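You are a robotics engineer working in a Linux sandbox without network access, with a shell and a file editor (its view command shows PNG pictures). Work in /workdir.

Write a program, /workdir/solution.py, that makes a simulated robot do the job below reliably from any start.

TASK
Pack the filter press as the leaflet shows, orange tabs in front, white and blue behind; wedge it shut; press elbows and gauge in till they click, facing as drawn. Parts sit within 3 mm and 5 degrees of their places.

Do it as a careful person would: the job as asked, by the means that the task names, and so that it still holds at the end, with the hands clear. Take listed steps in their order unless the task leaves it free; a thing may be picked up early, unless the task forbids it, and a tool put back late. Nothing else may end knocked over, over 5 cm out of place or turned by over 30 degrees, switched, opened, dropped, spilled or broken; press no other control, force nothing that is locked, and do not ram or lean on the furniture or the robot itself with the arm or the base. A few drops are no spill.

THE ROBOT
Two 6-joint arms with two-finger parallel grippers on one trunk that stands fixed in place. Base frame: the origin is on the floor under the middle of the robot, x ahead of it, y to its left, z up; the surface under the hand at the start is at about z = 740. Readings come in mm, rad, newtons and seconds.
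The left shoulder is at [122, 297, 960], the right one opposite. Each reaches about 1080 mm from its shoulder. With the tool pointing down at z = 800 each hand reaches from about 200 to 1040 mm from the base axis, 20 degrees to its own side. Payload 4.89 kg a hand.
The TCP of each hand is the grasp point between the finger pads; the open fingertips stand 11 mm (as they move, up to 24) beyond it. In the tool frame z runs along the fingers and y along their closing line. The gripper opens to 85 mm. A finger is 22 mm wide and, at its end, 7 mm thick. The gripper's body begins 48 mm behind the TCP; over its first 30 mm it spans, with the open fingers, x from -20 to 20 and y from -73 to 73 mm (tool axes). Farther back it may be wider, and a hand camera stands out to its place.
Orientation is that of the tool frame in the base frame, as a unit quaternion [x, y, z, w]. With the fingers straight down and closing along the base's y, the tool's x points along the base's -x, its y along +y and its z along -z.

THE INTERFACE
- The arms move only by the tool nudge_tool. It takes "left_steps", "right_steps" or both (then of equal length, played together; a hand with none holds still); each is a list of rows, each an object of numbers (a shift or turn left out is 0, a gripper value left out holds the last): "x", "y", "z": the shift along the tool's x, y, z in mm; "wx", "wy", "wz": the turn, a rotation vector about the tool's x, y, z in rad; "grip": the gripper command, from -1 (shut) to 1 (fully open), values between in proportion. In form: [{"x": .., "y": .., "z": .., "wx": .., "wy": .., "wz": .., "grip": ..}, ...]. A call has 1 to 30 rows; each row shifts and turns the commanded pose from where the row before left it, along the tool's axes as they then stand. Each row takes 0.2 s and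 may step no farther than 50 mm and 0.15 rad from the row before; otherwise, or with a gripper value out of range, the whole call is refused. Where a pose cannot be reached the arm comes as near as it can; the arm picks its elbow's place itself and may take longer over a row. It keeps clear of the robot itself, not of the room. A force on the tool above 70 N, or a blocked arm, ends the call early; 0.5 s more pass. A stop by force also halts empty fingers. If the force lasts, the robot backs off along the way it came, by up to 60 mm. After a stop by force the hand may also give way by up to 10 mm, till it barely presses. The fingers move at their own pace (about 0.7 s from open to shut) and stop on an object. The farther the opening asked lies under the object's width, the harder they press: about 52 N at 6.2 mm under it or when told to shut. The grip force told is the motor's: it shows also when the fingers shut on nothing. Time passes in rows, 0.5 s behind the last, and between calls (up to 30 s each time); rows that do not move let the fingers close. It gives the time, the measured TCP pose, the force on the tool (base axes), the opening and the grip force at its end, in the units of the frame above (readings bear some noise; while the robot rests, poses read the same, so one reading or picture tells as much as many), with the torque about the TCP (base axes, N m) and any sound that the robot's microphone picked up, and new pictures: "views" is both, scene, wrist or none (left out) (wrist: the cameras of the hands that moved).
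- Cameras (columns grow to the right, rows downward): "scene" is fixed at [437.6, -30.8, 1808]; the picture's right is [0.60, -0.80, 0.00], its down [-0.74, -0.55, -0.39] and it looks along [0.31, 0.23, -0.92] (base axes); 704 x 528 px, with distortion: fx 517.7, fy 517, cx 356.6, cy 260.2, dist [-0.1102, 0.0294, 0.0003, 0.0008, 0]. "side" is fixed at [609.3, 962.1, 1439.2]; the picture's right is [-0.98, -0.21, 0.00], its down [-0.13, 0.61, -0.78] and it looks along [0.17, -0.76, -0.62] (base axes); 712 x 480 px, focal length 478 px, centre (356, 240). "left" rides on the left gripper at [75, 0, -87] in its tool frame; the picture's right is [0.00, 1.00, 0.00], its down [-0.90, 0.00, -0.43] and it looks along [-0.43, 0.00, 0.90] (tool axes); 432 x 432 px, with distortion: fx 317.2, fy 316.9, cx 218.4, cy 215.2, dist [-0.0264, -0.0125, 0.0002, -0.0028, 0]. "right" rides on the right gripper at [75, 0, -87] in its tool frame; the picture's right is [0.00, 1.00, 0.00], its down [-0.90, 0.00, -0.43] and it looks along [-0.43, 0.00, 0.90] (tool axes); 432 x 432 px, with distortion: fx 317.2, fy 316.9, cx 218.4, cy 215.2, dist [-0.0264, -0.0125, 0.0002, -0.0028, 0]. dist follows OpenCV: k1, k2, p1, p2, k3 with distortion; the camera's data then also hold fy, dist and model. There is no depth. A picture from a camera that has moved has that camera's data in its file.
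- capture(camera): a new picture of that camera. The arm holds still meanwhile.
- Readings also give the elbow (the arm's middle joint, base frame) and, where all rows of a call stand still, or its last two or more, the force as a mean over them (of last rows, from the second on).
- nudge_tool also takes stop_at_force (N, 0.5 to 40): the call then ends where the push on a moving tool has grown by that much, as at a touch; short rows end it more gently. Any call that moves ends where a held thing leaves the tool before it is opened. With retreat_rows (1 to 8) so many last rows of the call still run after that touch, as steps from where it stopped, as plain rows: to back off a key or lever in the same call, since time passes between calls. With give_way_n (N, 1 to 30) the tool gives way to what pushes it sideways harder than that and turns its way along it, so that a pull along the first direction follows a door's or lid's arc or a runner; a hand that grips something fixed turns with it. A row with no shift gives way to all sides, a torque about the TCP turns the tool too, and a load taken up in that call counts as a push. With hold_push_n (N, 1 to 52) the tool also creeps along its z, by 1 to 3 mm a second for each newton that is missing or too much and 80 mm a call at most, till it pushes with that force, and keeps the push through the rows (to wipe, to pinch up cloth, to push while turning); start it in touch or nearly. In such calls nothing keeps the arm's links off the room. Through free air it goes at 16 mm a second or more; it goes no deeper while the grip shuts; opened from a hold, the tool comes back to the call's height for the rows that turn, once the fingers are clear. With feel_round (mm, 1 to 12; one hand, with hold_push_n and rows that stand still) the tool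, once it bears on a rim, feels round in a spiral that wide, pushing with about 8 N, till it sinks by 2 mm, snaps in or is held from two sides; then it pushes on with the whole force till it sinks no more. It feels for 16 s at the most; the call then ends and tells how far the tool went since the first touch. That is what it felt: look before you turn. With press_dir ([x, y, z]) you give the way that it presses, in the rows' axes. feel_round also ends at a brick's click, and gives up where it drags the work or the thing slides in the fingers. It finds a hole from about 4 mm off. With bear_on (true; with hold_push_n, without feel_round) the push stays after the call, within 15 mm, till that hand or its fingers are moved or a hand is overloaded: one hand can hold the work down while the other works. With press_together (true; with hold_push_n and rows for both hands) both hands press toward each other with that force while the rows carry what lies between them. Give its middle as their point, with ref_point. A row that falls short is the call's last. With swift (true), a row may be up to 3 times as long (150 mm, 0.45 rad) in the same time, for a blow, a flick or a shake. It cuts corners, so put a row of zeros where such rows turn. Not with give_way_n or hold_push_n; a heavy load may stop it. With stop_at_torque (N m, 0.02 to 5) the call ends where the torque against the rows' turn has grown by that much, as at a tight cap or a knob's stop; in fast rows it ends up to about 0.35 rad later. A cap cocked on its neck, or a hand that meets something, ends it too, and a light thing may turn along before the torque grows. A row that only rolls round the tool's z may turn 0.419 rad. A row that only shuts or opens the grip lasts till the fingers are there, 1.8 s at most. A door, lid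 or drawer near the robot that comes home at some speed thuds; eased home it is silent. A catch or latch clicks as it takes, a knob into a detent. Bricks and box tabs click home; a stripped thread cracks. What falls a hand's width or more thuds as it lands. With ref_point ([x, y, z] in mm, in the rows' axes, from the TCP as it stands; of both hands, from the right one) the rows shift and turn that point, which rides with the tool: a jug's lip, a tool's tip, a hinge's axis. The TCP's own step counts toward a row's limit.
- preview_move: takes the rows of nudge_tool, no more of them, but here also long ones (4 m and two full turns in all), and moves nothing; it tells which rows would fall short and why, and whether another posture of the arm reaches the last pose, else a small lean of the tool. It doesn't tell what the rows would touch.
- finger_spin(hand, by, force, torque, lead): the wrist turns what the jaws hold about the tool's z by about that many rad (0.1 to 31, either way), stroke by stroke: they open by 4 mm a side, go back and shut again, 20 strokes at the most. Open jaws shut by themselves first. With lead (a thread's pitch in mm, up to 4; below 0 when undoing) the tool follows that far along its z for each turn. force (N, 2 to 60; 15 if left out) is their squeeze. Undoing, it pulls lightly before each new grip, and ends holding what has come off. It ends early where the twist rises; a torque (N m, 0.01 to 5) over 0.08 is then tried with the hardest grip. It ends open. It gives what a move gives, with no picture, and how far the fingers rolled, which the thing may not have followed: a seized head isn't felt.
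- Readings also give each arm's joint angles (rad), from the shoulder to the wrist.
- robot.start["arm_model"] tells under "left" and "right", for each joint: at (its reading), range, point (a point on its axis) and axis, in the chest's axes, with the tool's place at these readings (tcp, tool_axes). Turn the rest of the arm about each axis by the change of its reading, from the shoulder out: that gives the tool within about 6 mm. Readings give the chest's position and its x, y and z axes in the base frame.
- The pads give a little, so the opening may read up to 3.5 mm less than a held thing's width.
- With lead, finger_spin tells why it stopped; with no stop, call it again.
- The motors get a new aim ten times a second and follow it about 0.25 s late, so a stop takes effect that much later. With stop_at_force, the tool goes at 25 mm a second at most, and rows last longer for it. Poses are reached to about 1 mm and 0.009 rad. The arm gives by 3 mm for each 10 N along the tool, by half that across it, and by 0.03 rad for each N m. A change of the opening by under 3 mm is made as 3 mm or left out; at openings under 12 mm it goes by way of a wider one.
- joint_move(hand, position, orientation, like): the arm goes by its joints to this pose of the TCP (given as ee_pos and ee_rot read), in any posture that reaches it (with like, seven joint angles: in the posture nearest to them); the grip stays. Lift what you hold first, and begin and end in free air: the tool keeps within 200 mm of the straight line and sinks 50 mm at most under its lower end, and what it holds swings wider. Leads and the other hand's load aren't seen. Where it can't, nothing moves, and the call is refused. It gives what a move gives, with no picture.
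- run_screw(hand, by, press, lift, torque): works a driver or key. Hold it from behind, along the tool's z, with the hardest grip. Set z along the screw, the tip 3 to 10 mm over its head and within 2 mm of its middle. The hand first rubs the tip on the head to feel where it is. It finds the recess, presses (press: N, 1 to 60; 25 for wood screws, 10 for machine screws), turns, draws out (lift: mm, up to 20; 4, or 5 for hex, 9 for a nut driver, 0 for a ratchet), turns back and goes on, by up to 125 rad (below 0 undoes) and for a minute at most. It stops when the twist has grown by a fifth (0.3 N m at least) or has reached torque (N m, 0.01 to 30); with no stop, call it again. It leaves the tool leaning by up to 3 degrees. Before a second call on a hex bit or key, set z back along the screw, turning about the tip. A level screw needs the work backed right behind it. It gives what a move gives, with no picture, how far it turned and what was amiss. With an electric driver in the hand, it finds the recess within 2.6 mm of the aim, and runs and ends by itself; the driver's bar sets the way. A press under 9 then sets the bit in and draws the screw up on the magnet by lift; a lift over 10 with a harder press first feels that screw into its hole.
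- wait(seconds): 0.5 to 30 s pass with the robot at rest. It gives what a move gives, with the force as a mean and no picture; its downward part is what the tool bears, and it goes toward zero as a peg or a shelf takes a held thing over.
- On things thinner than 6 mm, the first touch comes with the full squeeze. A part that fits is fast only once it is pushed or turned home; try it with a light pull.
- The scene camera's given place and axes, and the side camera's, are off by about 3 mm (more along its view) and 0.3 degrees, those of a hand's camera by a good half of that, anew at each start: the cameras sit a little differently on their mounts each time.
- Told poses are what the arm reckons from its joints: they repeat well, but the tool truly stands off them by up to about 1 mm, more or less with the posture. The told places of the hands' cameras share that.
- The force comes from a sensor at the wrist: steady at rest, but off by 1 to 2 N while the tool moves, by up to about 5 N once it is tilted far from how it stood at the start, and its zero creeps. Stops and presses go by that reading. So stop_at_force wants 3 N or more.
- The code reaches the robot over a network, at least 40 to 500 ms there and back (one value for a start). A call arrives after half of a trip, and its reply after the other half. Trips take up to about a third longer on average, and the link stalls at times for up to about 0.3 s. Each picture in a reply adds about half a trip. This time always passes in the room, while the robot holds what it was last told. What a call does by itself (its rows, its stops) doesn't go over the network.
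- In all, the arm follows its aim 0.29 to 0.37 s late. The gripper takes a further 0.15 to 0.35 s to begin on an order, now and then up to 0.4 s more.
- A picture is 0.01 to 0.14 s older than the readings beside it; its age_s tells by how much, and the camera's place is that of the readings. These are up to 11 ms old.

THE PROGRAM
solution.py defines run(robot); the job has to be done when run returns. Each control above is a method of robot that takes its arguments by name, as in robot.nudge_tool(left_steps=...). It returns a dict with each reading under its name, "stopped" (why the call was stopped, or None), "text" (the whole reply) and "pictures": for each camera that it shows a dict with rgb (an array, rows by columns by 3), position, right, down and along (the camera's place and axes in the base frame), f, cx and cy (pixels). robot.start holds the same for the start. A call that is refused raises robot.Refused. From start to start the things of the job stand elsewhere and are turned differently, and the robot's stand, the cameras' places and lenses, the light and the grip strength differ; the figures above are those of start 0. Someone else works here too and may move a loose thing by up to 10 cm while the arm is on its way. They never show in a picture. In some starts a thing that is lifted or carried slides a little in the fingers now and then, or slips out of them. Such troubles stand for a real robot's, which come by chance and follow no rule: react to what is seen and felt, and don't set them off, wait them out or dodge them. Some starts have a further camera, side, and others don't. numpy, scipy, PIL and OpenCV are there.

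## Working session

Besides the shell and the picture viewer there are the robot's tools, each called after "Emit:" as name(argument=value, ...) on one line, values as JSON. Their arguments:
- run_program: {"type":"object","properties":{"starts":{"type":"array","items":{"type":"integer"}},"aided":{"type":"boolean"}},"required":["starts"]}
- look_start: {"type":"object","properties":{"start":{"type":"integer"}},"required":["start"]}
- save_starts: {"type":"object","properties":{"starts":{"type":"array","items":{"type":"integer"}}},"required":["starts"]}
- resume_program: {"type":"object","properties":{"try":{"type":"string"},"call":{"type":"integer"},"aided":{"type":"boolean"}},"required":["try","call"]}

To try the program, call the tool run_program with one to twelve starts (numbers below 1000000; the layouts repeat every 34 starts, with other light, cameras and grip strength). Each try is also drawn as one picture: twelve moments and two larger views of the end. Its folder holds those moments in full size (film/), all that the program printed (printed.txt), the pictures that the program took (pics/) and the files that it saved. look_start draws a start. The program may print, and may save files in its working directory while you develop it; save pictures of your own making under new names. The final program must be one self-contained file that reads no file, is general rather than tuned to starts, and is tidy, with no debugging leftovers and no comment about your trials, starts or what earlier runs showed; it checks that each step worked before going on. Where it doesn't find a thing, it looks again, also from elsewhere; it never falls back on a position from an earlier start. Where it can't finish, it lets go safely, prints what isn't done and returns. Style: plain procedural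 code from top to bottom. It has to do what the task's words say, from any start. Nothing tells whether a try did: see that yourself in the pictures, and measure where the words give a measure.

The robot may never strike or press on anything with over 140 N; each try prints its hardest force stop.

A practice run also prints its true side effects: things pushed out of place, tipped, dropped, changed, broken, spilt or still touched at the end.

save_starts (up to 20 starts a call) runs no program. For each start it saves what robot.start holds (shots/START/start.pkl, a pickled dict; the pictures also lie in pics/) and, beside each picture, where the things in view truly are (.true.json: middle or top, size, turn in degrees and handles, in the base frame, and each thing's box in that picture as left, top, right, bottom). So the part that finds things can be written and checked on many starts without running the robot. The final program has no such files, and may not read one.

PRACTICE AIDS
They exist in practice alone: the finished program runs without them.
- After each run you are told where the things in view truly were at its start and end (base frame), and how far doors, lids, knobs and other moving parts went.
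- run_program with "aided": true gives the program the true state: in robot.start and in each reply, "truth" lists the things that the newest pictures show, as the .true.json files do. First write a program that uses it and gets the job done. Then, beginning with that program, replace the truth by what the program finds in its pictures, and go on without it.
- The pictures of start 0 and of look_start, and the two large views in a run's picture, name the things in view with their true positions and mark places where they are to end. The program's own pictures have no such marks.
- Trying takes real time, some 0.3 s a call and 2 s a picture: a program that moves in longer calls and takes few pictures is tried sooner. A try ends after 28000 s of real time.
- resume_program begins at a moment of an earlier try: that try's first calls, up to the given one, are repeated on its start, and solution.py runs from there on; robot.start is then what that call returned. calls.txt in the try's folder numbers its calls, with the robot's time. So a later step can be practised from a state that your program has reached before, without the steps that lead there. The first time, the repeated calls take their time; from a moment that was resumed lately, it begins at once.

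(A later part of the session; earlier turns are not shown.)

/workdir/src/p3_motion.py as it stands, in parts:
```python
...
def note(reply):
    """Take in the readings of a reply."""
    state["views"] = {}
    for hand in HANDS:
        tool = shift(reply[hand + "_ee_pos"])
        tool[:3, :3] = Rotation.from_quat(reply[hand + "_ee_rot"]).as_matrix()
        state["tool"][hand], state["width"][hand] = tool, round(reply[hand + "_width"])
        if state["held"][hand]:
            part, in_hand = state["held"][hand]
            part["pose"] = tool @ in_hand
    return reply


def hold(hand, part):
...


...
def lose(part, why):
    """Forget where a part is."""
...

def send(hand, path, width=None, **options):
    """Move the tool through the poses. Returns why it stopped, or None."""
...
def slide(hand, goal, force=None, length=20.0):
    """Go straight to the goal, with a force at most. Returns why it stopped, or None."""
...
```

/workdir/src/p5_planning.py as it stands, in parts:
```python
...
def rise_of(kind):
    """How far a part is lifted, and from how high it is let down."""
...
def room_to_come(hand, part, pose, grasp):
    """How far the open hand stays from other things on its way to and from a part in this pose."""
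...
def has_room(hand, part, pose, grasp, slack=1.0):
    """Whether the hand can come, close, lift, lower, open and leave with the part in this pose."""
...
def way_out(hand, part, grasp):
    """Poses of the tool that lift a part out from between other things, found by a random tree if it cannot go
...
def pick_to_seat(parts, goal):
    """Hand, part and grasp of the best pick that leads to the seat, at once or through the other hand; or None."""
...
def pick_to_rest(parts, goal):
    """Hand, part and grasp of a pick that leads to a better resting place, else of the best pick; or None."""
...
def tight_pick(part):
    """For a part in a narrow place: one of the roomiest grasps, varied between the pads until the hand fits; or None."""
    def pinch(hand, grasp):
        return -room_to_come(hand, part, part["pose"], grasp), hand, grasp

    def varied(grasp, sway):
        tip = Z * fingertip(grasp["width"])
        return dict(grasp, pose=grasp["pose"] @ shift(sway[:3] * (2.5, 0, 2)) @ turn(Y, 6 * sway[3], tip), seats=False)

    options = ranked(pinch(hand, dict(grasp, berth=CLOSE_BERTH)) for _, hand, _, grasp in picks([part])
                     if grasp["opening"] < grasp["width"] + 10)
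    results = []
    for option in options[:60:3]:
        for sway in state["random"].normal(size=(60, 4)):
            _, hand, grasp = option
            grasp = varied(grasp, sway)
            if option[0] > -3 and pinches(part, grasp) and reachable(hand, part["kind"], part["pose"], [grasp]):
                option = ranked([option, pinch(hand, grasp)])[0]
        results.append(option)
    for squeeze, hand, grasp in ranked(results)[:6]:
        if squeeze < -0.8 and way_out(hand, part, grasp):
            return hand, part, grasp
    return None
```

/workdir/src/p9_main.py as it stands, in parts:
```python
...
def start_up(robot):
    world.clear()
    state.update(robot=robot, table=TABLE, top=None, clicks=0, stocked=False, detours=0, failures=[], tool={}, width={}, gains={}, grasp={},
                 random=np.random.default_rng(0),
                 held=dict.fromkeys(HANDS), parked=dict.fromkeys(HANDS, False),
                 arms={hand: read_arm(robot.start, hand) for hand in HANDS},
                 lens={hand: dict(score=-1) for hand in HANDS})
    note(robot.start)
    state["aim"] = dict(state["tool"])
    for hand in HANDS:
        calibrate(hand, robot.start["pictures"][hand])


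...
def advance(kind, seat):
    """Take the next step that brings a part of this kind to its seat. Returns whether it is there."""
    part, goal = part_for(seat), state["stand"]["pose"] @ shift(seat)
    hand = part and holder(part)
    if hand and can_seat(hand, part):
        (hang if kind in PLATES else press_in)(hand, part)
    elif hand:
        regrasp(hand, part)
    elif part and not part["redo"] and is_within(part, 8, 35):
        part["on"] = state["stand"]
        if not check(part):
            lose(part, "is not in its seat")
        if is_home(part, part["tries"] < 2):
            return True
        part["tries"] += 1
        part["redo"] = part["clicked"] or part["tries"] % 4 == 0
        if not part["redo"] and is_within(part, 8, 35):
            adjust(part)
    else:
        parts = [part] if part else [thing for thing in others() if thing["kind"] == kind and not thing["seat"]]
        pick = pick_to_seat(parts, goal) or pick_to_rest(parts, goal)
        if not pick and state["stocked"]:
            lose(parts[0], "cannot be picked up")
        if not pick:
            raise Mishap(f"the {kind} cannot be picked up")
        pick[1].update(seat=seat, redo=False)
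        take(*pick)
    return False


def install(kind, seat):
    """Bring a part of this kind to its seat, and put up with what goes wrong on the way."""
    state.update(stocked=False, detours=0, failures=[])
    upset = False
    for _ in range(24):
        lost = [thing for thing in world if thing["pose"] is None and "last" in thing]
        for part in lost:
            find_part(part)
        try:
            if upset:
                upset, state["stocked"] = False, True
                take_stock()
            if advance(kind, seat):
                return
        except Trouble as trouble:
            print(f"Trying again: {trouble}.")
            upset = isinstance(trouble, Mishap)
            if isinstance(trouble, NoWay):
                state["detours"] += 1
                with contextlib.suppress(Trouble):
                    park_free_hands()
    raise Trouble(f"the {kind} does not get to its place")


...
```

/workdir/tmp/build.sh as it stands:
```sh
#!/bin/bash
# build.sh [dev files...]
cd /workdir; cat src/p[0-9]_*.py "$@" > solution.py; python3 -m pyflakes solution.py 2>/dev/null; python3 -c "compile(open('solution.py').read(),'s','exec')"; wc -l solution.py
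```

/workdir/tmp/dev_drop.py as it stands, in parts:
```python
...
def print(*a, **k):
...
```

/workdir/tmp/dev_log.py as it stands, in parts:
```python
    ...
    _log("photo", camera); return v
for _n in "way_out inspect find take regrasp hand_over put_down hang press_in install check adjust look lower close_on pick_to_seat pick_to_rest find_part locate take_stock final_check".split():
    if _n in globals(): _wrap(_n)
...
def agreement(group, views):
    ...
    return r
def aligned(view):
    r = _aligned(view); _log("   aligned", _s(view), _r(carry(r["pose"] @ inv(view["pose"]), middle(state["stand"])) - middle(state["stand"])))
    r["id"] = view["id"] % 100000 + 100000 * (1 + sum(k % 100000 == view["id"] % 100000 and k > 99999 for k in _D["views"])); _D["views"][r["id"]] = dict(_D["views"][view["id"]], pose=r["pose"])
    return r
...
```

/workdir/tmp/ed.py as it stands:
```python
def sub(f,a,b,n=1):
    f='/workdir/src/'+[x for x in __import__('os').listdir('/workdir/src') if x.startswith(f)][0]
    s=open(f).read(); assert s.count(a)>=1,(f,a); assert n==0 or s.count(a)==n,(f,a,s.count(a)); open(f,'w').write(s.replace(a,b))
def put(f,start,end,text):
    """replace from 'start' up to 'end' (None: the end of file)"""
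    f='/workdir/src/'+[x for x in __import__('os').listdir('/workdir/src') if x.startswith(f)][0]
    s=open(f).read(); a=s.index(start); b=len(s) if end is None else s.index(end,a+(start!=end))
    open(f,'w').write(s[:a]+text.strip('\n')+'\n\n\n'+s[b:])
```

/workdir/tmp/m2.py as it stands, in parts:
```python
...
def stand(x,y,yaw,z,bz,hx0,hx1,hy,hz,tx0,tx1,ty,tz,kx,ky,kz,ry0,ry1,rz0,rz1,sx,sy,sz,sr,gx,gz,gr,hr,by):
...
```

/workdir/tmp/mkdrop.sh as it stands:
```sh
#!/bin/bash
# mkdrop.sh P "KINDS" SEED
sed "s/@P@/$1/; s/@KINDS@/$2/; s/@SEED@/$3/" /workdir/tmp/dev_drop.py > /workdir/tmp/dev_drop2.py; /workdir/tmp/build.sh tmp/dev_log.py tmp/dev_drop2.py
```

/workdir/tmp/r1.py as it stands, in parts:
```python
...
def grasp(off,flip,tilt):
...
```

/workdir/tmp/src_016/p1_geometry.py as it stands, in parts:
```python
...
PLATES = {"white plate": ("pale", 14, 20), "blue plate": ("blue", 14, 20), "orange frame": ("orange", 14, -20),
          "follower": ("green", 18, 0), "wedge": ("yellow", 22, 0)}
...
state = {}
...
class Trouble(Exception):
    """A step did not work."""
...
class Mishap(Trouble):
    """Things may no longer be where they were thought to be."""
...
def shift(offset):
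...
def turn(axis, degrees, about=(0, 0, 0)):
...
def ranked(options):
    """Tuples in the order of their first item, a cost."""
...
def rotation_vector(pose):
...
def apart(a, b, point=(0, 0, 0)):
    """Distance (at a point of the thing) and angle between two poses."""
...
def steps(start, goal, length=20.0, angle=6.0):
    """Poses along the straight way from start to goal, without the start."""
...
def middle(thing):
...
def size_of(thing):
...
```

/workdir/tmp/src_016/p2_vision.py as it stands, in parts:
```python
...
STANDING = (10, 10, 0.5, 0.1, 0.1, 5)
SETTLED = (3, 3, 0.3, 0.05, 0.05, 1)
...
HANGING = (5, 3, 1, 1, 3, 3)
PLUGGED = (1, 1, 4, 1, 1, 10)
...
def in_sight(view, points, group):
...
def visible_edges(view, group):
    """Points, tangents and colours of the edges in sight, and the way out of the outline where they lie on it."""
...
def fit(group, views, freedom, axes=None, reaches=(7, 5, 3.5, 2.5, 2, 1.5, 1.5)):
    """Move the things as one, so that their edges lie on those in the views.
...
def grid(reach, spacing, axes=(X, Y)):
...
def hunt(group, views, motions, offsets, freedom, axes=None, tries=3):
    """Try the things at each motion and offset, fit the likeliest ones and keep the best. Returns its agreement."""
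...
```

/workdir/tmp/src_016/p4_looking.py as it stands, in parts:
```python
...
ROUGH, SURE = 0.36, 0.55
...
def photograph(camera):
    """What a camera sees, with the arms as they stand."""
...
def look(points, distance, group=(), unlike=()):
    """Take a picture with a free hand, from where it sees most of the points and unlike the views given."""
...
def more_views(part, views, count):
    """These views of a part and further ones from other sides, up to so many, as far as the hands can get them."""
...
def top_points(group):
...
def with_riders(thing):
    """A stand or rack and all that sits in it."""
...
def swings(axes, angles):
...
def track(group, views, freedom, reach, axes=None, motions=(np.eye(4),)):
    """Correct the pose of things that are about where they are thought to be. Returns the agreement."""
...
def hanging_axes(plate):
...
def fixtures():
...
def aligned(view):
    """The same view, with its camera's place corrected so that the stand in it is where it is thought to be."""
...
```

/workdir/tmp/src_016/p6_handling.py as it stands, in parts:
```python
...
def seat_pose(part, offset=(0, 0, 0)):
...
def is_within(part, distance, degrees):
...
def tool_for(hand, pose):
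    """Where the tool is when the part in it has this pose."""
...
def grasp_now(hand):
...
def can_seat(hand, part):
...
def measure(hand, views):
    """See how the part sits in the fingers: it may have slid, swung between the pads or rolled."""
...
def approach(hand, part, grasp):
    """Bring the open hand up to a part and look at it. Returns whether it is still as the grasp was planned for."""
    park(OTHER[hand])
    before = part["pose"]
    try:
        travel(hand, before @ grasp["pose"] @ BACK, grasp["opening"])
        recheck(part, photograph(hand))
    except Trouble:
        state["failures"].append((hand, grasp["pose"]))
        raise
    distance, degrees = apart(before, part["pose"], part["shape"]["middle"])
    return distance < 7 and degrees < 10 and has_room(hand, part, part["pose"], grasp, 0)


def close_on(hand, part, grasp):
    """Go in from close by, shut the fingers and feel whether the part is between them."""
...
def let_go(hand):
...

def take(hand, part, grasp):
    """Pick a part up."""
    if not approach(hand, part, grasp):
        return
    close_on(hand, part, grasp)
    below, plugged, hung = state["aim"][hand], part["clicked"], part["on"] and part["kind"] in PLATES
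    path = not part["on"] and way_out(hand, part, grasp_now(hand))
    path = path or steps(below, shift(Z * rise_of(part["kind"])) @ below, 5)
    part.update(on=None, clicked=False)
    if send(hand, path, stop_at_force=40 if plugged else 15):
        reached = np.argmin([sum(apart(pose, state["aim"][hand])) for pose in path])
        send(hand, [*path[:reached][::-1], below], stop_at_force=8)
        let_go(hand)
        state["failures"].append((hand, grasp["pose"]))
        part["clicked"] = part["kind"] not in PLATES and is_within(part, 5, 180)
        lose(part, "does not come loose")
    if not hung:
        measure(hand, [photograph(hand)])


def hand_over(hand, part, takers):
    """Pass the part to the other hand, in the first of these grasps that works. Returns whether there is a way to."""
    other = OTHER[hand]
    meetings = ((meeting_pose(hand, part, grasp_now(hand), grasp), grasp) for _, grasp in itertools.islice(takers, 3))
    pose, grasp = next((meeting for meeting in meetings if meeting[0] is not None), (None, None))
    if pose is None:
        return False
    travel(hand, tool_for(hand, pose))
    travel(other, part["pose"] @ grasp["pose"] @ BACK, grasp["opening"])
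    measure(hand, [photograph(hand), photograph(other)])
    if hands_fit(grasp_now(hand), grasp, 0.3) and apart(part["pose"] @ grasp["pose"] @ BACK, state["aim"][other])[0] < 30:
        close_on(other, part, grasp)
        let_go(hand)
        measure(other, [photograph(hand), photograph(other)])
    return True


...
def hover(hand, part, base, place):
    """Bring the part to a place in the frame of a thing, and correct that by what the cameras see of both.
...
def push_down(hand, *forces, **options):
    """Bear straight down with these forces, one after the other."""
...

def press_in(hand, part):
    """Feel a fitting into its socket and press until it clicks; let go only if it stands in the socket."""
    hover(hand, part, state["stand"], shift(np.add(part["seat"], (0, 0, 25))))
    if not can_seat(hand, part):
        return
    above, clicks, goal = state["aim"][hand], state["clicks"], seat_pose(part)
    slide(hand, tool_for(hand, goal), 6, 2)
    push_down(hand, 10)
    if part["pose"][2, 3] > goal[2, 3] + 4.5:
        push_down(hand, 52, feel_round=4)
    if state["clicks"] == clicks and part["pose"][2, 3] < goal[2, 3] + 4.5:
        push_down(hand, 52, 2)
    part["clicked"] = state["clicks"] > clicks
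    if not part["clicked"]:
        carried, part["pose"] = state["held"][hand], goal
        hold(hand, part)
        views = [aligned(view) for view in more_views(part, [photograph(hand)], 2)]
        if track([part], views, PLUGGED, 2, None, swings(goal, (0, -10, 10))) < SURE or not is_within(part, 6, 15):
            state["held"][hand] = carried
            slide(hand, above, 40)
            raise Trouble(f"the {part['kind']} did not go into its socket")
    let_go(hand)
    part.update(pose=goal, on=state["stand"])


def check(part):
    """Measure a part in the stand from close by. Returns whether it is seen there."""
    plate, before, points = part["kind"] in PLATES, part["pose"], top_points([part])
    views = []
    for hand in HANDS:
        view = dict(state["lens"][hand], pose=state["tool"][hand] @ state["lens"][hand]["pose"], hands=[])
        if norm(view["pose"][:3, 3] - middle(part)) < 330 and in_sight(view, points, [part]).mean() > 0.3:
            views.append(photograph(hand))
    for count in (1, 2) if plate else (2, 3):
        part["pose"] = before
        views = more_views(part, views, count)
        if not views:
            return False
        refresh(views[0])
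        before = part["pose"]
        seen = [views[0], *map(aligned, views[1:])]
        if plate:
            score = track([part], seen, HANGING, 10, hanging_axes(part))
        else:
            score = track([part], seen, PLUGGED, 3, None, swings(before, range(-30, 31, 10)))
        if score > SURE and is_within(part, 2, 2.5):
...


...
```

View /workdir/tmp/a.png

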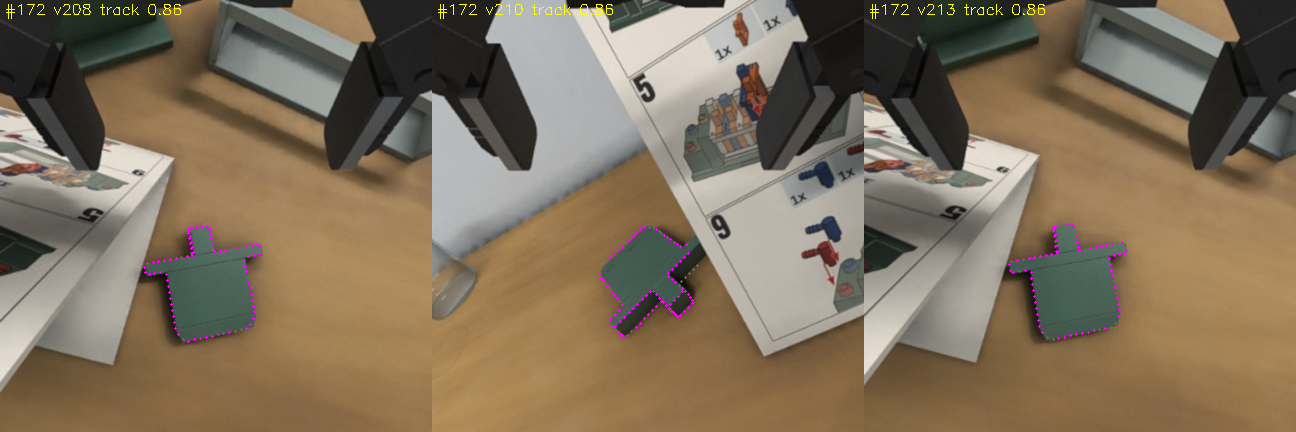

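```bash
cd /workdir; python3 - <<'E'
exec(open('/workdir/tmp/ed.py').read())
# forces
sub('p3','''        state["tool"][hand], state["width"][hand] = tool, round(reply[hand + "_width"])
''','''        state["tool"][hand], state["width"][hand] = tool, round(reply[hand + "_width"])
        state["load"][hand] = -reply[hand + "_ft_force"][2]
''')
sub('p9','tool={}, width={},','tool={}, width={}, load={},')
sub('p6','''    return distance < 7 and degrees < 10 and has_room(hand, part, part["pose"], grasp, 0)''','''    return distance < 7 and degrees < 10 and room_to_come(hand, part, part["pose"], grasp) > 0''')
put('p6','def take(','def hand_over(','''
def take(hand, part, grasp):
    """Pick a part up. If it sticks, or weighs so much that something must hang on it, put it back."""
    if not approach(hand, part, grasp):
        return
    unloaded = state["load"][hand]
    close_on(hand, part, grasp)
    below, plugged, hung = state["aim"][hand], part["clicked"], part["on"] and part["kind"] in PLATES
    path = not part["on"] and way_out(hand, part, grasp_now(hand))
    path = path or steps(below, shift(Z * rise_of(part["kind"])) @ below, 1 if plugged else 5)
    part.update(on=None, clicked=False)
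    stuck = send(hand, path, stop_at_force=18 if plugged else 15)
    heavy = state["load"][hand] - unloaded > 4 + 2 * (part["kind"] == "follower") + len(state["failures"]) / 2
    if stuck or heavy:
        reached = np.argmin([sum(apart(pose, state["aim"][hand])) for pose in path])
        send(hand, [*path[:reached][::-1], below], stop_at_force=30 if plugged else 12)
        let_go(hand)
        state["failures"].append((hand, grasp["pose"]))
        part["clicked"] = part["kind"] not in PLATES and is_within(part, 5, 180)
        lose(part, "does not come loose")
    if not hung:
        measure(hand, [photograph(hand)])
''')
put('p6','def press_in(','def check(','''
def turn_true(hand, part):
    """See how a fitting stands in the mouth of its socket, and turn it till it faces as drawn."""
    before = part["pose"]
    if track([part], [photograph(hand)], PLUGGED, 2, None, swings(before, (0, -10, 10))) < SURE:
        part["pose"] = before
    hold(hand, part)
    yaw = np.degrees(rotation_vector(inv(seat_pose(part)) @ part["pose"])[2])
    if abs(yaw) > 2:
        slide(hand, turn(Z, -yaw, seat_pose(part)[:3, 3]) @ state["aim"][hand])


def press_in(hand, part):
    """Feel a fitting into its socket and press until it clicks; let go only if it stands in the socket."""
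    hover(hand, part, state["stand"], shift(np.add(part["seat"], (0, 0, 25))))
    if not can_seat(hand, part):
        return
    above, clicks, goal = state["aim"][hand], state["clicks"], seat_pose(part)
    slide(hand, tool_for(hand, goal), 6, 2)
    push_down(hand, 10)
    if part["pose"][2, 3] > goal[2, 3] + 4.5:
        push_down(hand, 10, feel_round=4)
    if state["clicks"] == clicks and part["pose"][2, 3] < goal[2, 3] + 4.5:
        turn_true(hand, part)
        push_down(hand, 52, 2)
    part["clicked"] = state["clicks"] > clicks
    if not part["clicked"]:
        carried, part["pose"] = state["held"][hand], goal
        hold(hand, part)
        views = [aligned(view) for view in more_views(part, [photograph(hand)], 2)]
        if track([part], views, PLUGGED, 2, None, swings(goal, (0, -10, 10))) < SURE or not is_within(part, 6, 15):
            state["held"][hand] = carried
            if not slide(hand, above, 18, 1.5):
                raise Trouble(f"the {part['kind']} did not go into its socket")
    let_go(hand)
    part.update(pose=goal, on=state["stand"])
''')
sub('p9','''        pick = pick_to_seat(parts, goal) or pick_to_rest(parts, goal)
        if not pick and state["stocked"]:
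            lose(parts[0], "cannot be picked up")
        if not pick:
            raise Mishap(f"the {kind} cannot be picked up")
''','''        pick = pick_to_seat(parts, goal) or pick_to_rest(parts, goal)
        if not pick and not state["stocked"]:
            raise Mishap(f"no hand gets at the {kind}")
        pick = pick or tight_pick(parts[0])
        if not pick:
            state["patience"] -= 6
            lose(parts[0], "cannot be picked up")
''')
sub('p9','''    state.update(stocked=False, detours=0, failures=[])
    upset = False
    for _ in range(24):
''','''    state.update(stocked=False, detours=0, failures=[], patience=26)
    upset = False
    while state["patience"] > 0:
        state["patience"] -= 1
''')
sub('p5','ranked(results)[:6]','ranked(results)[:4]')
E
grep -n "def take_stock" -A28 src/p4_looking.py | head -5; tmp/lg.sh 15:16 0 400 | grep -n -B14 -A6 '!! the' | grep -v "track \(orange\|white\|blue\) .*0\.[6-9]" | cut -c1-170 | head -70
```

```text
341:def take_stock():
342-    """See where the stand, the racks and the bar are now, and how the plates hang in the stand."""
343-    for thing in fixtures():
344-        group, score = with_riders(thing), 0
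345-        poses = [member["pose"] for member in group]
136-52 close_on left orange frame grasp(w18 o31 c0.0)
137-53 > left 2  [743.9, 328.0, 913.0] F [0.3, -0.3, 0.2] w 31.3
138-54 > left 11 {saf: 7} [744.2, 327.9, 863.8] F [-1.4, -0.1, -0.1] w 31.3
139-55 > left 1  [744.1, 327.9, 863.8] F [-1.0, 0.1, 0.1] w 17.9
140-56 > left 22 {saf: 15} [743.4, 327.7, 973.1] F [-0.6, 0.4, -1.1] w 17.9
141-56 hang left orange frame
142-57 > left 12  [745.7, -71.0, 973.6] F [-0.7, -0.4, -0.5] w 17.9
143-58 #82 track stand [v58] 0.71 moved [-1.1, 0.4, -0.0] [0.0, 0.0, -0.1]
145-59 > left 2  [745.2, -72.3, 976.7] F [-1.5, -0.5, -1.1] w 17.9
146-59 lower left [727.0, -65.7, 740.5] yaw 68.0 z [0.0, 0.0, 1.0] 8
147-60 > left 22 {saf: 8} [745.4, -71.5, 871.6] F [-0.4, -0.2, 1.1] w 17.9 STOP22 force
148-61 > left 7  [745.7, -71.4, 975.4] F [0.0, -0.1, 0.0] w 17.9
149:61 !! the orange frame met something on its way down
150:61 !! the orange frame met something on its way down
151-61 take_stock
152-62 > right 20  [640.9, -73.8, 974.8] F [0.3, 2.2, -1.3] w 85.1
154-64 > right 30  [578.3, 78.3, 952.8] F [0.8, 4.8, -1.5] w 85.1
155-65 > right 19  [622.9, 232.7, 916.3] F [1.6, 5.6, -2.0] w 85.1
156-67 > right 14  [623.5, -254.9, 969.2] F [-1.1, -2.2, 0.0] w 85.1
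--
570-314 > right 14 {saf: 15} [672.6, -133.5, 897.2] F [0.3, 0.2, -0.9] w 30.4
571-314 check blue elbow
572-316 > right 20  [713.2, -148.4, 924.6] F [-1.1, -0.9, -0.5] w 85.1
573-317 #202 track stand [v315] 0.82 moved [1.0, -0.7, -0.1] [-0.0, 0.0, -0.0]
574-317 aligned v317 [-0.1, -0.2, 0.3]
576-317 = True
577-317 misfit blue elbow [-0.3, -0.1, 0.0] [0.0, -0.0, 0.0] True
578-317 install gauge [-97,0,106]
579-317 pick_to_seat [gauge] [713.6, -100.3, 846.0] yaw 68.1 z [0.0, 0.0, 1.0]
580-317 = [left,gauge,grasp(w17 o30 c0.0)]
581-317 take left gauge grasp(w17 o30 c0.0)
582-318 > right 19  [277.4, -679.2, 1112.4] F [-0.6, 0.2, -0.3] w 85.1
583-319 > left 22  [547.7, 397.9, 831.1] F [0.4, 0.7, 0.4] w 30.4
584:320 !! the frame rack is not where it was
585-320 take_stock
586-321 > right 21  [692.8, -46.2, 1003.5] F [0.0, 1.0, -1.2] w 85.1
```

```bash
cd /workdir; grep -A12 "^\[319" runs/015_start16/log.txt | grep "#" | cut -c1-170; grep -B4 "bar is not where" runs/015_start21/log.txt | cut -c1-170 | head -6; n=$(grep "^\[320.*track frame rack" runs/015_start16/log.txt | sed -E 's/.*#([0-9]+).*/\1/'); python3 tmp/rv.py 15:16 $n; cp tmp/a.png tmp/b.png; n=$(grep -B2 "bar is not where" runs/015_start21/log.txt | grep "track bar" | head -1 | sed -E 's/.*#([0-9]+).*/\1/');  python3 tmp/rv.py 15:21 $n; python3 -c "
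import cv2,numpy as np
cv2.imwrite('tmp/a.png',np.hstack([cv2.imread('tmp/b.png'),cv2.imread('tmp/a.png')]))"
```

```text
[320   878s   38c]   #205 track frame rack [v320] 0.0 moved [-0.0, -0.4, 0.0] [0.0, -0.0, -0.0] -> [720.9, 340.4, 740.2] yaw 105.0 z [-0.0, -0.0, 1.0]
[322   883s   40c]   #206 track orange frame [v322] 0.94 moved [0.0, 0.1, -0.1] [0.0, -0.2, -0.1] -> [736.2, -42.9, 739.8] yaw 68.2 z [0.0, -0.0, 1.0]
[322   883s   40c]   #207 track orange frame [v322] 0.91 moved [0.1, 0.1, -0.1] [0.0, -0.6, 0.1] -> [746.7, -16.6, 739.9] yaw 68.4 z [0.0, -0.0, 1.0]
[322   883s   40c]   #208 track orange frame [v322] 0.9 moved [0.1, -0.2, -0.1] [0.0, 0.0, 0.2] -> [725.6, -69.5, 739.8] yaw 68.3 z [0.0, 0.01, 1.0]
[322   883s   40c]   #209 track orange frame [v322] 0.91 moved [-0.0, 0.1, -0.1] [-0.0, -0.7, 0.1] -> [757.1, 10.2, 739.9] yaw 68.3 z [-0.0, -0.01, 1.0]
[322   883s   40c]   #210 track orange frame [v322] 0.86 moved [-0.1, 0.1, -0.0] [0.0, 0.0, 0.2] -> [767.0, 35.1, 740.0] yaw 68.2 z [0.0, 0.0, 1.0]
[134   353s   21c]  check blue plate
[135   353s   21c]   photo right
[135   353s   21c]   #126 track stand [v135] 0.69 moved [-0.3, -0.0, 0.0] [-0.0, 0.0, 0.2] -> [746.7, -22.0, 740.0] yaw -85.5 z [0.0, 0.0, 1.0]
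[135   353s   21c]   #127 track bar [v135] 0.21 moved [10.0, -3.8, 0.0] [0.0, 0.0, -3.0] -> [691.2, 271.2, 739.9] yaw 87.0 z [-0.0, 0.0, 1.0]
[135   353s   21c]   !! the bar is not where it was
```

View /workdir/tmp/a.png

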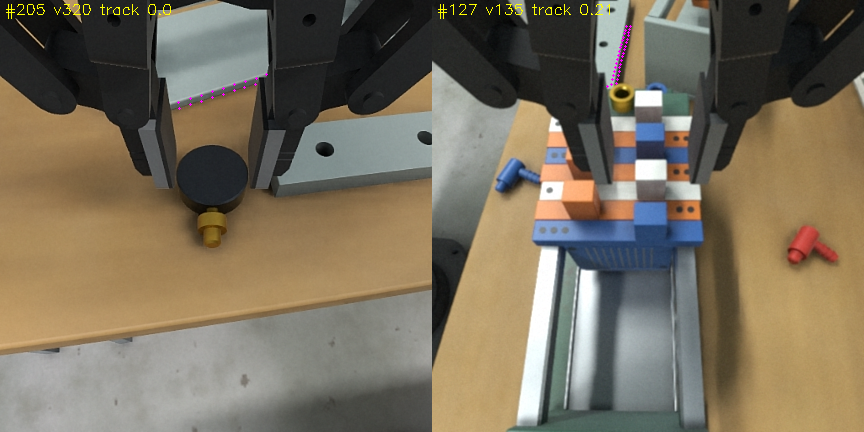

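```bash
cd /workdir; python3 - <<'E'
exec(open('/workdir/tmp/ed.py').read())
put('p4','def take_stock(','def aligned(','''
def relocate(thing):
    """Look where the stand, a rack or the bar is now, if need be from other sides. Returns the view that shows it."""
    group, reach, failed = with_riders(thing), 120, []
    for _ in range(4):
        poses = [member["pose"] for member in group]
        view = look(top_points(group), 175 + 0.38 * size_of(thing) + 60 * len(failed), group, failed)
        fit(group, [view], STANDING)
        score, fitted = agreement(group, [view]), [member["pose"] for member in group]
        angles = range(-48, 49, 6) if reach > 20 else (0, -4, 4)
        wide = hunt(group, [view], swings(shift(middle(thing)), angles), grid(reach, reach / 12), STANDING)
        if wide < score + 0.08:
            put(group, fitted)
        if max(score, wide) < ROUGH:
            put(group, poses)
            reach, failed = 160, [*failed, view]
        elif sum(apart(poses[0], thing["pose"])) > 10:
            reach = 20
        else:
            return view
    raise Trouble(f"the {thing['kind']} is not made out")


def take_stock():
    """See where the stand, the racks and the bar are now, and how the plates hang in the stand."""
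    for thing in fixtures():
        try:
            view = relocate(thing)
        except Trouble as trouble:
            print(f"Going by where it was last seen: {trouble}.")
            continue
        for plate in with_riders(thing)[1:] if thing is state["stand"] else []:
            before = plate["pose"]
            if plate["kind"] in PLATES and track([plate], [view], HANGING, 25, hanging_axes(plate)) < SURE:
                plate["pose"] = before


def refresh(view):
    """Correct the poses of the stand, the racks and the bar, as far as a close view shows them."""
    for thing in fixtures():
        group = with_riders(thing)
        if in_sight(view, top_points(group), group).mean() > 0.15 and visible_edges(view, group)[3].any(1).sum() > 25:
            poses, motions = [member["pose"] for member in group], swings(shift(middle(thing)), (0, -3, 3))
            if track(group, [view], SETTLED, 10, None, motions) < 0.25:
                put(group, poses)
                if not state["stocked"]:
                    raise Mishap(f"the {thing['kind']} is not where it was")
''')
E
sed -i 's/"way_out inspect find/"way_out tight_pick turn_true inspect find/' tmp/dev_log.py; tmp/build.sh tmp/dev_log.py
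```

```text
2219 solution.py
```

Emit:
run_program(starts=[17,19,22,23,24,25])

```text
start 17: the program ran to its end; ended at 955 s after 337 calls; force stops 0; side effects: none; picture: runs/017_start17/film.png
truly, at the start (base frame, mm): filter press stand middle [574.0, -458.0, 793.0], turned -5.0 degrees; white filter plate middle [372.0, -783.0, 812.0], turned -131.0 degrees; orange cake frame middle [757.0, -337.0, 812.0], turned -142.0 degrees; blue wash plate middle [347.0, -812.0, 812.0], turned -131.0 degrees; orange cake frame middle [787.0, -313.0, 812.0], turned -142.0 degrees; white filter plate middle [396.0, -754.0, 812.0], turned 49.0 degrees; orange cake frame middle [817.0, -290.0, 812.0], turned 38.0 degrees; blue wash plate middle [421.0, -725.0, 812.0], turned -131.0 degrees; orange cake frame middle [847.0, -267.0, 812.0], turned -142.0 degrees; white filter plate middle [471.0, -668.0, 812.0], turned -131.0 degrees; orange cake frame middle [877.0, -243.0, 812.0], turned -142.0 degrees; blue wash plate middle [446.0, -697.0, 812.0], turned -131.0 degrees; press follower middle [907.0, -220.0, 812.0], turned -142.0 degrees; closing wedge middle [322.0, -841.0, 812.0], turned -131.0 degrees; red feed elbow middle [848.0, -60.0, 747.0], turned 92.0 degrees; blue filtrate elbow middle [664.0, -148.0, 747.0], turned 119.0 degrees
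truly, at the end (base frame, mm): filter press stand middle [574.0, -458.0, 793.0], turned -5.0 degrees; white filter plate middle [497.0, -450.0, 812.0], turned -5.0 degrees; orange cake frame middle [539.0, -454.0, 812.0], turned -5.0 degrees; blue wash plate middle [525.0, -453.0, 812.0], turned -5.0 degrees; orange cake frame middle [567.0, -457.0, 812.0], turned -5.0 degrees; white filter plate middle [608.0, -461.0, 812.0], turned -5.0 degrees; orange cake frame middle [511.0, -453.0, 812.0], turned -5.0 degrees; blue wash plate middle [580.0, -458.0, 812.0], turned -5.0 degrees; orange cake frame middle [594.0, -459.0, 812.0], turned -5.0 degrees; white filter plate middle [553.0, -456.0, 812.0], turned -5.0 degrees; orange cake frame middle [622.0, -462.0, 812.0], turned -5.0 degrees; blue wash plate middle [636.0, -464.0, 812.0], turned -5.0 degrees; press follower middle [653.0, -465.0, 812.0], turned -5.0 degrees; closing wedge middle [673.0, -467.0, 812.0], turned -5.0 degrees; red feed elbow middle [425.0, -470.0, 820.0], turned -6.0 degrees; blue filtrate elbow middle [430.0, -418.0, 820.0], turned -6.0 degrees
The press is packed, wedged and fitted.
w0.4/0.3 o0.9/0.5 b0.3/0.8 o0.7/1.3 w0.2/0.2 o0.3/0.2 b0.5/0.2 o0.4/0.3 w0.1/0.1 o0.2/0.2 b0.2/0.4 f1.6/0.7 w0.7/0.3 r0.6/0.1 b0.8/0.3 g0.7/0.4

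start 19: the program ran to its end; ended at 908 s after 345 calls; force stops 0; side effects: none; picture: runs/017_start19/film.png
truly, at the start (base frame, mm): filter press stand middle [749.0, 78.0, 793.0], turned -90.0 degrees; white filter plate middle [741.0, -289.0, 812.0], turned -91.0 degrees; orange cake frame middle [728.0, 303.0, 812.0], turned -97.0 degrees; blue wash plate middle [740.0, -327.0, 812.0], turned -91.0 degrees; orange cake frame middle [733.0, 341.0, 812.0], turned -97.0 degrees; white filter plate middle [742.0, -251.0, 812.0], turned 89.0 degrees; orange cake frame middle [737.0, 379.0, 812.0], turned 83.0 degrees; blue wash plate middle [743.0, -213.0, 812.0], turned -91.0 degrees; orange cake frame middle [741.0, 417.0, 812.0], turned -97.0 degrees; white filter plate middle [745.0, -137.0, 812.0], turned -91.0 degrees; orange cake frame middle [746.0, 454.0, 812.0], turned -97.0 degrees; blue wash plate middle [744.0, -175.0, 812.0], turned -91.0 degrees; press follower middle [750.0, 492.0, 812.0], turned -97.0 degrees; closing wedge middle [740.0, -365.0, 812.0], turned -91.0 degrees; red feed elbow middle [854.0, 409.0, 747.0], turned -171.0 degrees; blue filtrate elbow middle [857.0, 212.0, 747.0], turned 132.0 degrees
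truly, at the end (base frame, mm): filter press stand middle [749.0, 78.0, 793.0], turned -90.0 degrees; white filter plate middle [750.0, 100.0, 812.0], turned -90.0 degrees; orange cake frame middle [750.0, 114.0, 812.0], turned -90.0 degrees; blue wash plate middle [750.0, 16.0, 812.0], turned -90.0 degrees; orange cake frame middle [749.0, 86.0, 812.0], turned -90.0 degrees; white filter plate middle [750.0, 44.0, 812.0], turned -90.0 degrees; orange cake frame middle [750.0, 142.0, 812.0], turned -90.0 degrees; blue wash plate middle [749.0, 72.0, 812.0], turned -90.0 degrees; orange cake frame middle [750.0, 30.0, 812.0], turned -90.0 degrees; white filter plate middle [750.0, 156.0, 812.0], turned -90.0 degrees; orange cake frame middle [748.0, 58.0, 812.0], turned -90.0 degrees; blue wash plate middle [750.0, 128.0, 812.0], turned -90.0 degrees; press follower middle [748.0, 0.0, 812.0], turned -90.0 degrees; closing wedge middle [750.0, -20.0, 812.0], turned -90.0 degrees; red feed elbow middle [723.0, 226.0, 820.0], turned -91.0 degrees; blue filtrate elbow middle [775.0, 226.0, 820.0], turned -88.0 degrees
The press is packed, wedged and fitted.
w0.5/0.6 o0.4/0.5 b0.9/0.6 o0.6/0.4 w0.9/1.0 o0.7/0.7 b0.3/0.5 o0.9/0.4 w0.5/0.8 o0.3/0.5 b0.5/0.7 f1.4/0.8 w0.1/0.2 r0.9/0.5 b0.3/1.5 g0.4/0.6

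start 22: the program ran to its end; ended at 971 s after 354 calls; force stops 0; side effects: none; picture: runs/017_start22/film.png
truly, at the start (base frame, mm): filter press stand middle [753.0, 72.0, 793.0], turned -87.0 degrees; white filter plate middle [762.0, -313.0, 812.0], turned -86.0 degrees; orange cake frame middle [782.0, 344.0, 812.0], turned -94.0 degrees; blue wash plate middle [765.0, -351.0, 812.0], turned -86.0 degrees; orange cake frame middle [785.0, 382.0, 812.0], turned -94.0 degrees; white filter plate middle [760.0, -275.0, 812.0], turned 94.0 degrees; orange cake frame middle [787.0, 420.0, 812.0], turned 86.0 degrees; blue wash plate middle [757.0, -238.0, 812.0], turned -86.0 degrees; orange cake frame middle [789.0, 458.0, 812.0], turned -94.0 degrees; white filter plate middle [751.0, -162.0, 812.0], turned -86.0 degrees; orange cake frame middle [792.0, 495.0, 812.0], turned -94.0 degrees; blue wash plate middle [754.0, -200.0, 812.0], turned -86.0 degrees; press follower middle [794.0, 533.0, 812.0], turned -94.0 degrees; closing wedge middle [768.0, -389.0, 812.0], turned -86.0 degrees; red feed elbow middle [577.0, 318.0, 747.0], turned -78.0 degrees; blue filtrate elbow middle [628.0, 177.0, 747.0], turned -59.0 degrees
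truly, at the end (base frame, mm): filter press stand middle [753.0, 72.0, 793.0], turned -87.0 degrees; white filter plate middle [754.0, 38.0, 812.0], turned -87.0 degrees; orange cake frame middle [751.0, 108.0, 812.0], turned -87.0 degrees; blue wash plate middle [753.0, 66.0, 812.0], turned -87.0 degrees; orange cake frame middle [753.0, 80.0, 812.0], turned -87.0 degrees; white filter plate middle [749.0, 149.0, 812.0], turned -87.0 degrees; orange cake frame middle [749.0, 135.0, 812.0], turned -87.0 degrees; blue wash plate middle [757.0, 10.0, 812.0], turned -87.0 degrees; orange cake frame middle [754.0, 52.0, 812.0], turned -87.0 degrees; white filter plate middle [752.0, 94.0, 812.0], turned -87.0 degrees; orange cake frame middle [756.0, 24.0, 812.0], turned -87.0 degrees; blue wash plate middle [750.0, 121.0, 812.0], turned -87.0 degrees; press follower middle [757.0, -6.0, 812.0], turned -87.0 degrees; closing wedge middle [759.0, -27.0, 812.0], turned -87.0 degrees; red feed elbow middle [718.0, 217.0, 820.0], turned -89.0 degrees; blue filtrate elbow middle [770.0, 221.0, 820.0], turned -87.0 degrees
The press is packed, wedged and fitted.
w0.5/1.0 o0.5/0.3 b0.7/0.7 o0.4/0.3 w0.4/0.8 o0.5/0.7 b0.2/0.8 o0.6/0.5 w1.0/0.8 o0.5/0.6 b0.5/0.7 f0.5/0.2 w0.9/0.9 r0.2/2.2 b0.3/0.6 g0.8/0.7

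start 23: the program ran to its end; ended at 914 s after 342 calls; force stops 0; side effects: none; picture: runs/017_start23/film.png
truly, at the start (base frame, mm): filter press stand middle [740.0, 77.0, 793.0], turned -86.0 degrees; white filter plate middle [778.0, -278.0, 812.0], turned -89.0 degrees; orange cake frame middle [801.0, 325.0, 812.0], turned -84.0 degrees; blue wash plate middle [778.0, -316.0, 812.0], turned -89.0 degrees; orange cake frame middle [798.0, 363.0, 812.0], turned -84.0 degrees; white filter plate middle [777.0, -240.0, 812.0], turned 91.0 degrees; orange cake frame middle [794.0, 401.0, 812.0], turned 96.0 degrees; blue wash plate middle [776.0, -202.0, 812.0], turned -89.0 degrees; orange cake frame middle [790.0, 439.0, 812.0], turned -84.0 degrees; white filter plate middle [775.0, -126.0, 812.0], turned -89.0 degrees; orange cake frame middle [787.0, 476.0, 812.0], turned -84.0 degrees; blue wash plate middle [776.0, -164.0, 812.0], turned -89.0 degrees; press follower middle [783.0, 514.0, 812.0], turned -84.0 degrees; closing wedge middle [779.0, -354.0, 812.0], turned -89.0 degrees; red feed elbow middle [767.0, 597.0, 747.0], turned 86.0 degrees; blue filtrate elbow middle [626.0, 188.0, 747.0], turned -101.0 degrees
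truly, at the end (base frame, mm): filter press stand middle [740.0, 77.0, 793.0], turned -86.0 degrees; white filter plate middle [741.0, 43.0, 812.0], turned -86.0 degrees; orange cake frame middle [738.0, 113.0, 812.0], turned -86.0 degrees; blue wash plate middle [741.0, 71.0, 812.0], turned -86.0 degrees; orange cake frame middle [740.0, 85.0, 812.0], turned -86.0 degrees; white filter plate middle [738.0, 99.0, 812.0], turned -86.0 degrees; orange cake frame middle [735.0, 141.0, 812.0], turned -86.0 degrees; blue wash plate middle [744.0, 15.0, 812.0], turned -86.0 degrees; orange cake frame middle [742.0, 57.0, 812.0], turned -86.0 degrees; white filter plate middle [735.0, 155.0, 812.0], turned -86.0 degrees; orange cake frame middle [743.0, 29.0, 812.0], turned -86.0 degrees; blue wash plate middle [737.0, 127.0, 812.0], turned -86.0 degrees; press follower middle [746.0, 0.0, 812.0], turned -86.0 degrees; closing wedge middle [747.0, -21.0, 812.0], turned -86.0 degrees; red feed elbow middle [704.0, 223.0, 820.0], turned -86.0 degrees; blue filtrate elbow middle [755.0, 226.0, 820.0], turned -84.0 degrees
The press is packed, wedged and fitted.
w0.4/0.8 o0.7/0.4 b0.2/0.7 o0.1/0.2 w0.5/0.8 o0.1/0.1 b1.0/0.6 o0.6/0.5 w1.3/1.0 o0.3/0.5 b0.9/0.9 f0.3/0.5 w0.5/0.7 r0.2/0.4 b0.3/1.7 g0.9/0.6

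start 24: the program ran to its end; ended at 962 s after 345 calls; force stops 0; side effects: none; picture: runs/017_start24/film.png
truly, at the start (base frame, mm): filter press stand middle [649.0, -31.0, 793.0], turned -90.0 degrees; white filter plate middle [672.0, -391.0, 812.0], turned -116.0 degrees; orange cake frame middle [743.0, 204.0, 812.0], turned -77.0 degrees; blue wash plate middle [655.0, -425.0, 812.0], turned -116.0 degrees; orange cake frame middle [734.0, 241.0, 812.0], turned -77.0 degrees; white filter plate middle [689.0, -357.0, 812.0], turned 64.0 degrees; orange cake frame middle [726.0, 278.0, 812.0], turned 103.0 degrees; blue wash plate middle [705.0, -323.0, 812.0], turned -116.0 degrees; orange cake frame middle [717.0, 315.0, 812.0], turned -77.0 degrees; white filter plate middle [739.0, -254.0, 812.0], turned -116.0 degrees; orange cake frame middle [708.0, 352.0, 812.0], turned -77.0 degrees; blue wash plate middle [722.0, -288.0, 812.0], turned -116.0 degrees; press follower middle [700.0, 389.0, 812.0], turned -77.0 degrees; closing wedge middle [639.0, -459.0, 812.0], turned -116.0 degrees; red feed elbow middle [484.0, 203.0, 747.0], turned 81.0 degrees; blue filtrate elbow middle [522.0, 59.0, 747.0], turned 156.0 degrees
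truly, at the end (base frame, mm): filter press stand middle [649.0, -31.0, 793.0], turned -90.0 degrees; white filter plate middle [648.0, -9.0, 812.0], turned -90.0 degrees; orange cake frame middle [649.0, 33.0, 812.0], turned -90.0 degrees; blue wash plate middle [649.0, -93.0, 812.0], turned -90.0 degrees; orange cake frame middle [649.0, 5.0, 812.0], turned -90.0 degrees; white filter plate middle [648.0, -65.0, 812.0], turned -90.0 degrees; orange cake frame middle [648.0, -79.0, 812.0], turned -90.0 degrees; blue wash plate middle [649.0, -37.0, 812.0], turned -90.0 degrees; orange cake frame middle [649.0, -23.0, 812.0], turned -90.0 degrees; white filter plate middle [649.0, 47.0, 812.0], turned -90.0 degrees; orange cake frame middle [648.0, -51.0, 812.0], turned -90.0 degrees; blue wash plate middle [649.0, 19.0, 812.0], turned -90.0 degrees; press follower middle [648.0, -110.0, 812.0], turned -90.0 degrees; closing wedge middle [648.0, -131.0, 812.0], turned -90.0 degrees; red feed elbow middle [624.0, 117.0, 820.0], turned -90.0 degrees; blue filtrate elbow middle [676.0, 116.0, 820.0], turned -91.0 degrees
The press is packed, wedged and fitted.
w0.3/0.3 o0.6/0.2 b0.1/0.2 o0.2/0.2 w0.9/0.2 o0.3/0.3 b0.5/0.2 o0.9/0.4 w0.5/0.1 o0.7/0.3 b0.2/0.3 f1.1/1.1 w1.0/0.3 r0.3/0.8 b0.8/1.2 g0.5/0.6

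start 25: the program ran to its end; ended at 913 s after 344 calls; force stops 0; side effects: none; picture: runs/017_start25/film.png
truly, at the start (base frame, mm): filter press stand middle [647.0, -23.0, 793.0], turned -89.0 degrees; white filter plate middle [701.0, -396.0, 812.0], turned -106.0 degrees; orange cake frame middle [710.0, 193.0, 812.0], turned -76.0 degrees; blue wash plate middle [690.0, -433.0, 812.0], turned -106.0 degrees; orange cake frame middle [701.0, 230.0, 812.0], turned -76.0 degrees; white filter plate middle [712.0, -360.0, 812.0], turned 74.0 degrees; orange cake frame middle [692.0, 267.0, 812.0], turned 104.0 degrees; blue wash plate middle [723.0, -323.0, 812.0], turned -106.0 degrees; orange cake frame middle [683.0, 304.0, 812.0], turned -76.0 degrees; white filter plate middle [744.0, -250.0, 812.0], turned -106.0 degrees; orange cake frame middle [674.0, 341.0, 812.0], turned -76.0 degrees; blue wash plate middle [733.0, -287.0, 812.0], turned -106.0 degrees; press follower middle [665.0, 378.0, 812.0], turned -76.0 degrees; closing wedge middle [680.0, -469.0, 812.0], turned -106.0 degrees; red feed elbow middle [530.0, 422.0, 747.0], turned 118.0 degrees; blue filtrate elbow middle [527.0, 61.0, 747.0], turned 149.0 degrees
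truly, at the end (base frame, mm): filter press stand middle [647.0, -23.0, 793.0], turned -89.0 degrees; white filter plate middle [647.0, -1.0, 812.0], turned -89.0 degrees; orange cake frame middle [644.0, 41.0, 812.0], turned -89.0 degrees; blue wash plate middle [649.0, -85.0, 812.0], turned -89.0 degrees; orange cake frame middle [646.0, 13.0, 812.0], turned -89.0 degrees; white filter plate middle [648.0, -57.0, 812.0], turned -89.0 degrees; orange cake frame middle [647.0, -71.0, 812.0], turned -89.0 degrees; blue wash plate middle [646.0, -29.0, 812.0], turned -89.0 degrees; orange cake frame middle [647.0, -15.0, 812.0], turned -89.0 degrees; white filter plate middle [645.0, 55.0, 812.0], turned -89.0 degrees; orange cake frame middle [647.0, -43.0, 812.0], turned -89.0 degrees; blue wash plate middle [646.0, 27.0, 812.0], turned -89.0 degrees; press follower middle [649.0, -102.0, 812.0], turned -89.0 degrees; closing wedge middle [649.0, -122.0, 812.0], turned -89.0 degrees; red feed elbow middle [617.0, 124.0, 820.0], turned -89.0 degrees; blue filtrate elbow middle [669.0, 125.0, 820.0], turned -87.0 degrees
The press is packed, wedged and fitted.
w0.2/0.6 o1.0/0.4 b0.6/0.4 o0.3/0.3 w0.2/0.3 o0.1/0.4 b0.9/0.7 o0.9/1.6 w0.6/0.7 o0.5/0.2 b1.0/0.4 f1.0/0.3 w0.6/0.2 r0.3/0.3 b0.1/1.6 g0.8/0.6
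```

```bash
cd /workdir; tmp/mkdrop.sh 0.35 '[""]' 1; grep -h "turn_true" -A3 runs/017_start2[23]/log.txt | grep "#\|>" | cut -c1-150 | head -12
```

```text
2257 solution.py
[262   725s   46c]    #179 track red elbow [v262] 0.73 moved [0.0, 0.1, -0.2] [-0.1, -0.1, -0.9] -> [719.0, 207.1, 812.9] yaw -87.3 z [0.0, -0.0, 1.0]
[263   729s   46c]    > right 12 {'hold_push_n': 52} [717.1, 202.1, 845.0] F [-13.0, -5.1, 51.2] w 16.4 heard: snap
[296   810s   51c]    #188 track blue elbow [v296] 0.73 moved [-0.1, 0.1, 0.1] [-0.0, -0.0, -0.1] -> [771.5, 210.6, 811.6] yaw -86.5 z [0.0, -0.0, 1.0
[297   814s   51c]    > left 12 {'hold_push_n': 52} [771.2, 209.5, 835.6] F [-16.6, 1.3, 50.8] w 16.8 heard: snap
[334   913s   56c]    #197 track gauge [v334] 0.69 moved [0.1, 0.1, -0.7] [-0.2, -0.0, 0.6] -> [748.0, 169.1, 847.5] yaw -86.0 z [-0.0, -0.0, 1.0]
[335   917s   56c]    > left 12 {'hold_push_n': 52} [747.3, 168.7, 896.5] F [-10.8, 3.4, 49.1] w 16.0 heard: snap
[253   685s   43c]    #178 track red elbow [v253] 0.72 moved [0.0, 0.1, -0.8] [-0.0, 0.0, 0.1] -> [704.6, 213.3, 812.2] yaw -85.6 z [-0.0, -0.01, 1.0]
[254   688s   43c]    > right 12 {'hold_push_n': 52} [704.2, 210.6, 836.0] F [-7.5, -6.2, 51.9] w 16.8 heard: snap
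[287   765s   49c]    #186 track blue elbow [v287] 0.59 moved [-0.1, 0.0, -0.8] [0.0, -0.0, 0.4] -> [756.5, 216.0, 811.1] yaw -85.8 z [-0.0, -0.0, 1.0
[288   769s   49c]    > left 12 {'hold_push_n': 52} [756.5, 215.6, 834.7] F [-15.7, 1.3, 51.0] w 16.8 heard: snap
[324   861s   54c]    #195 track gauge [v324] 0.62 moved [0.0, -0.2, -1.3] [0.1, -0.0, -0.7] -> [733.1, 173.8, 846.5] yaw -86.6 z [-0.01, -0.01, 1.0]
[325   865s   54c]    > left 12 {'hold_push_n': 52} [733.0, 174.6, 894.3] F [-11.5, 4.1, 48.4] w 16.1 heard: snap
```

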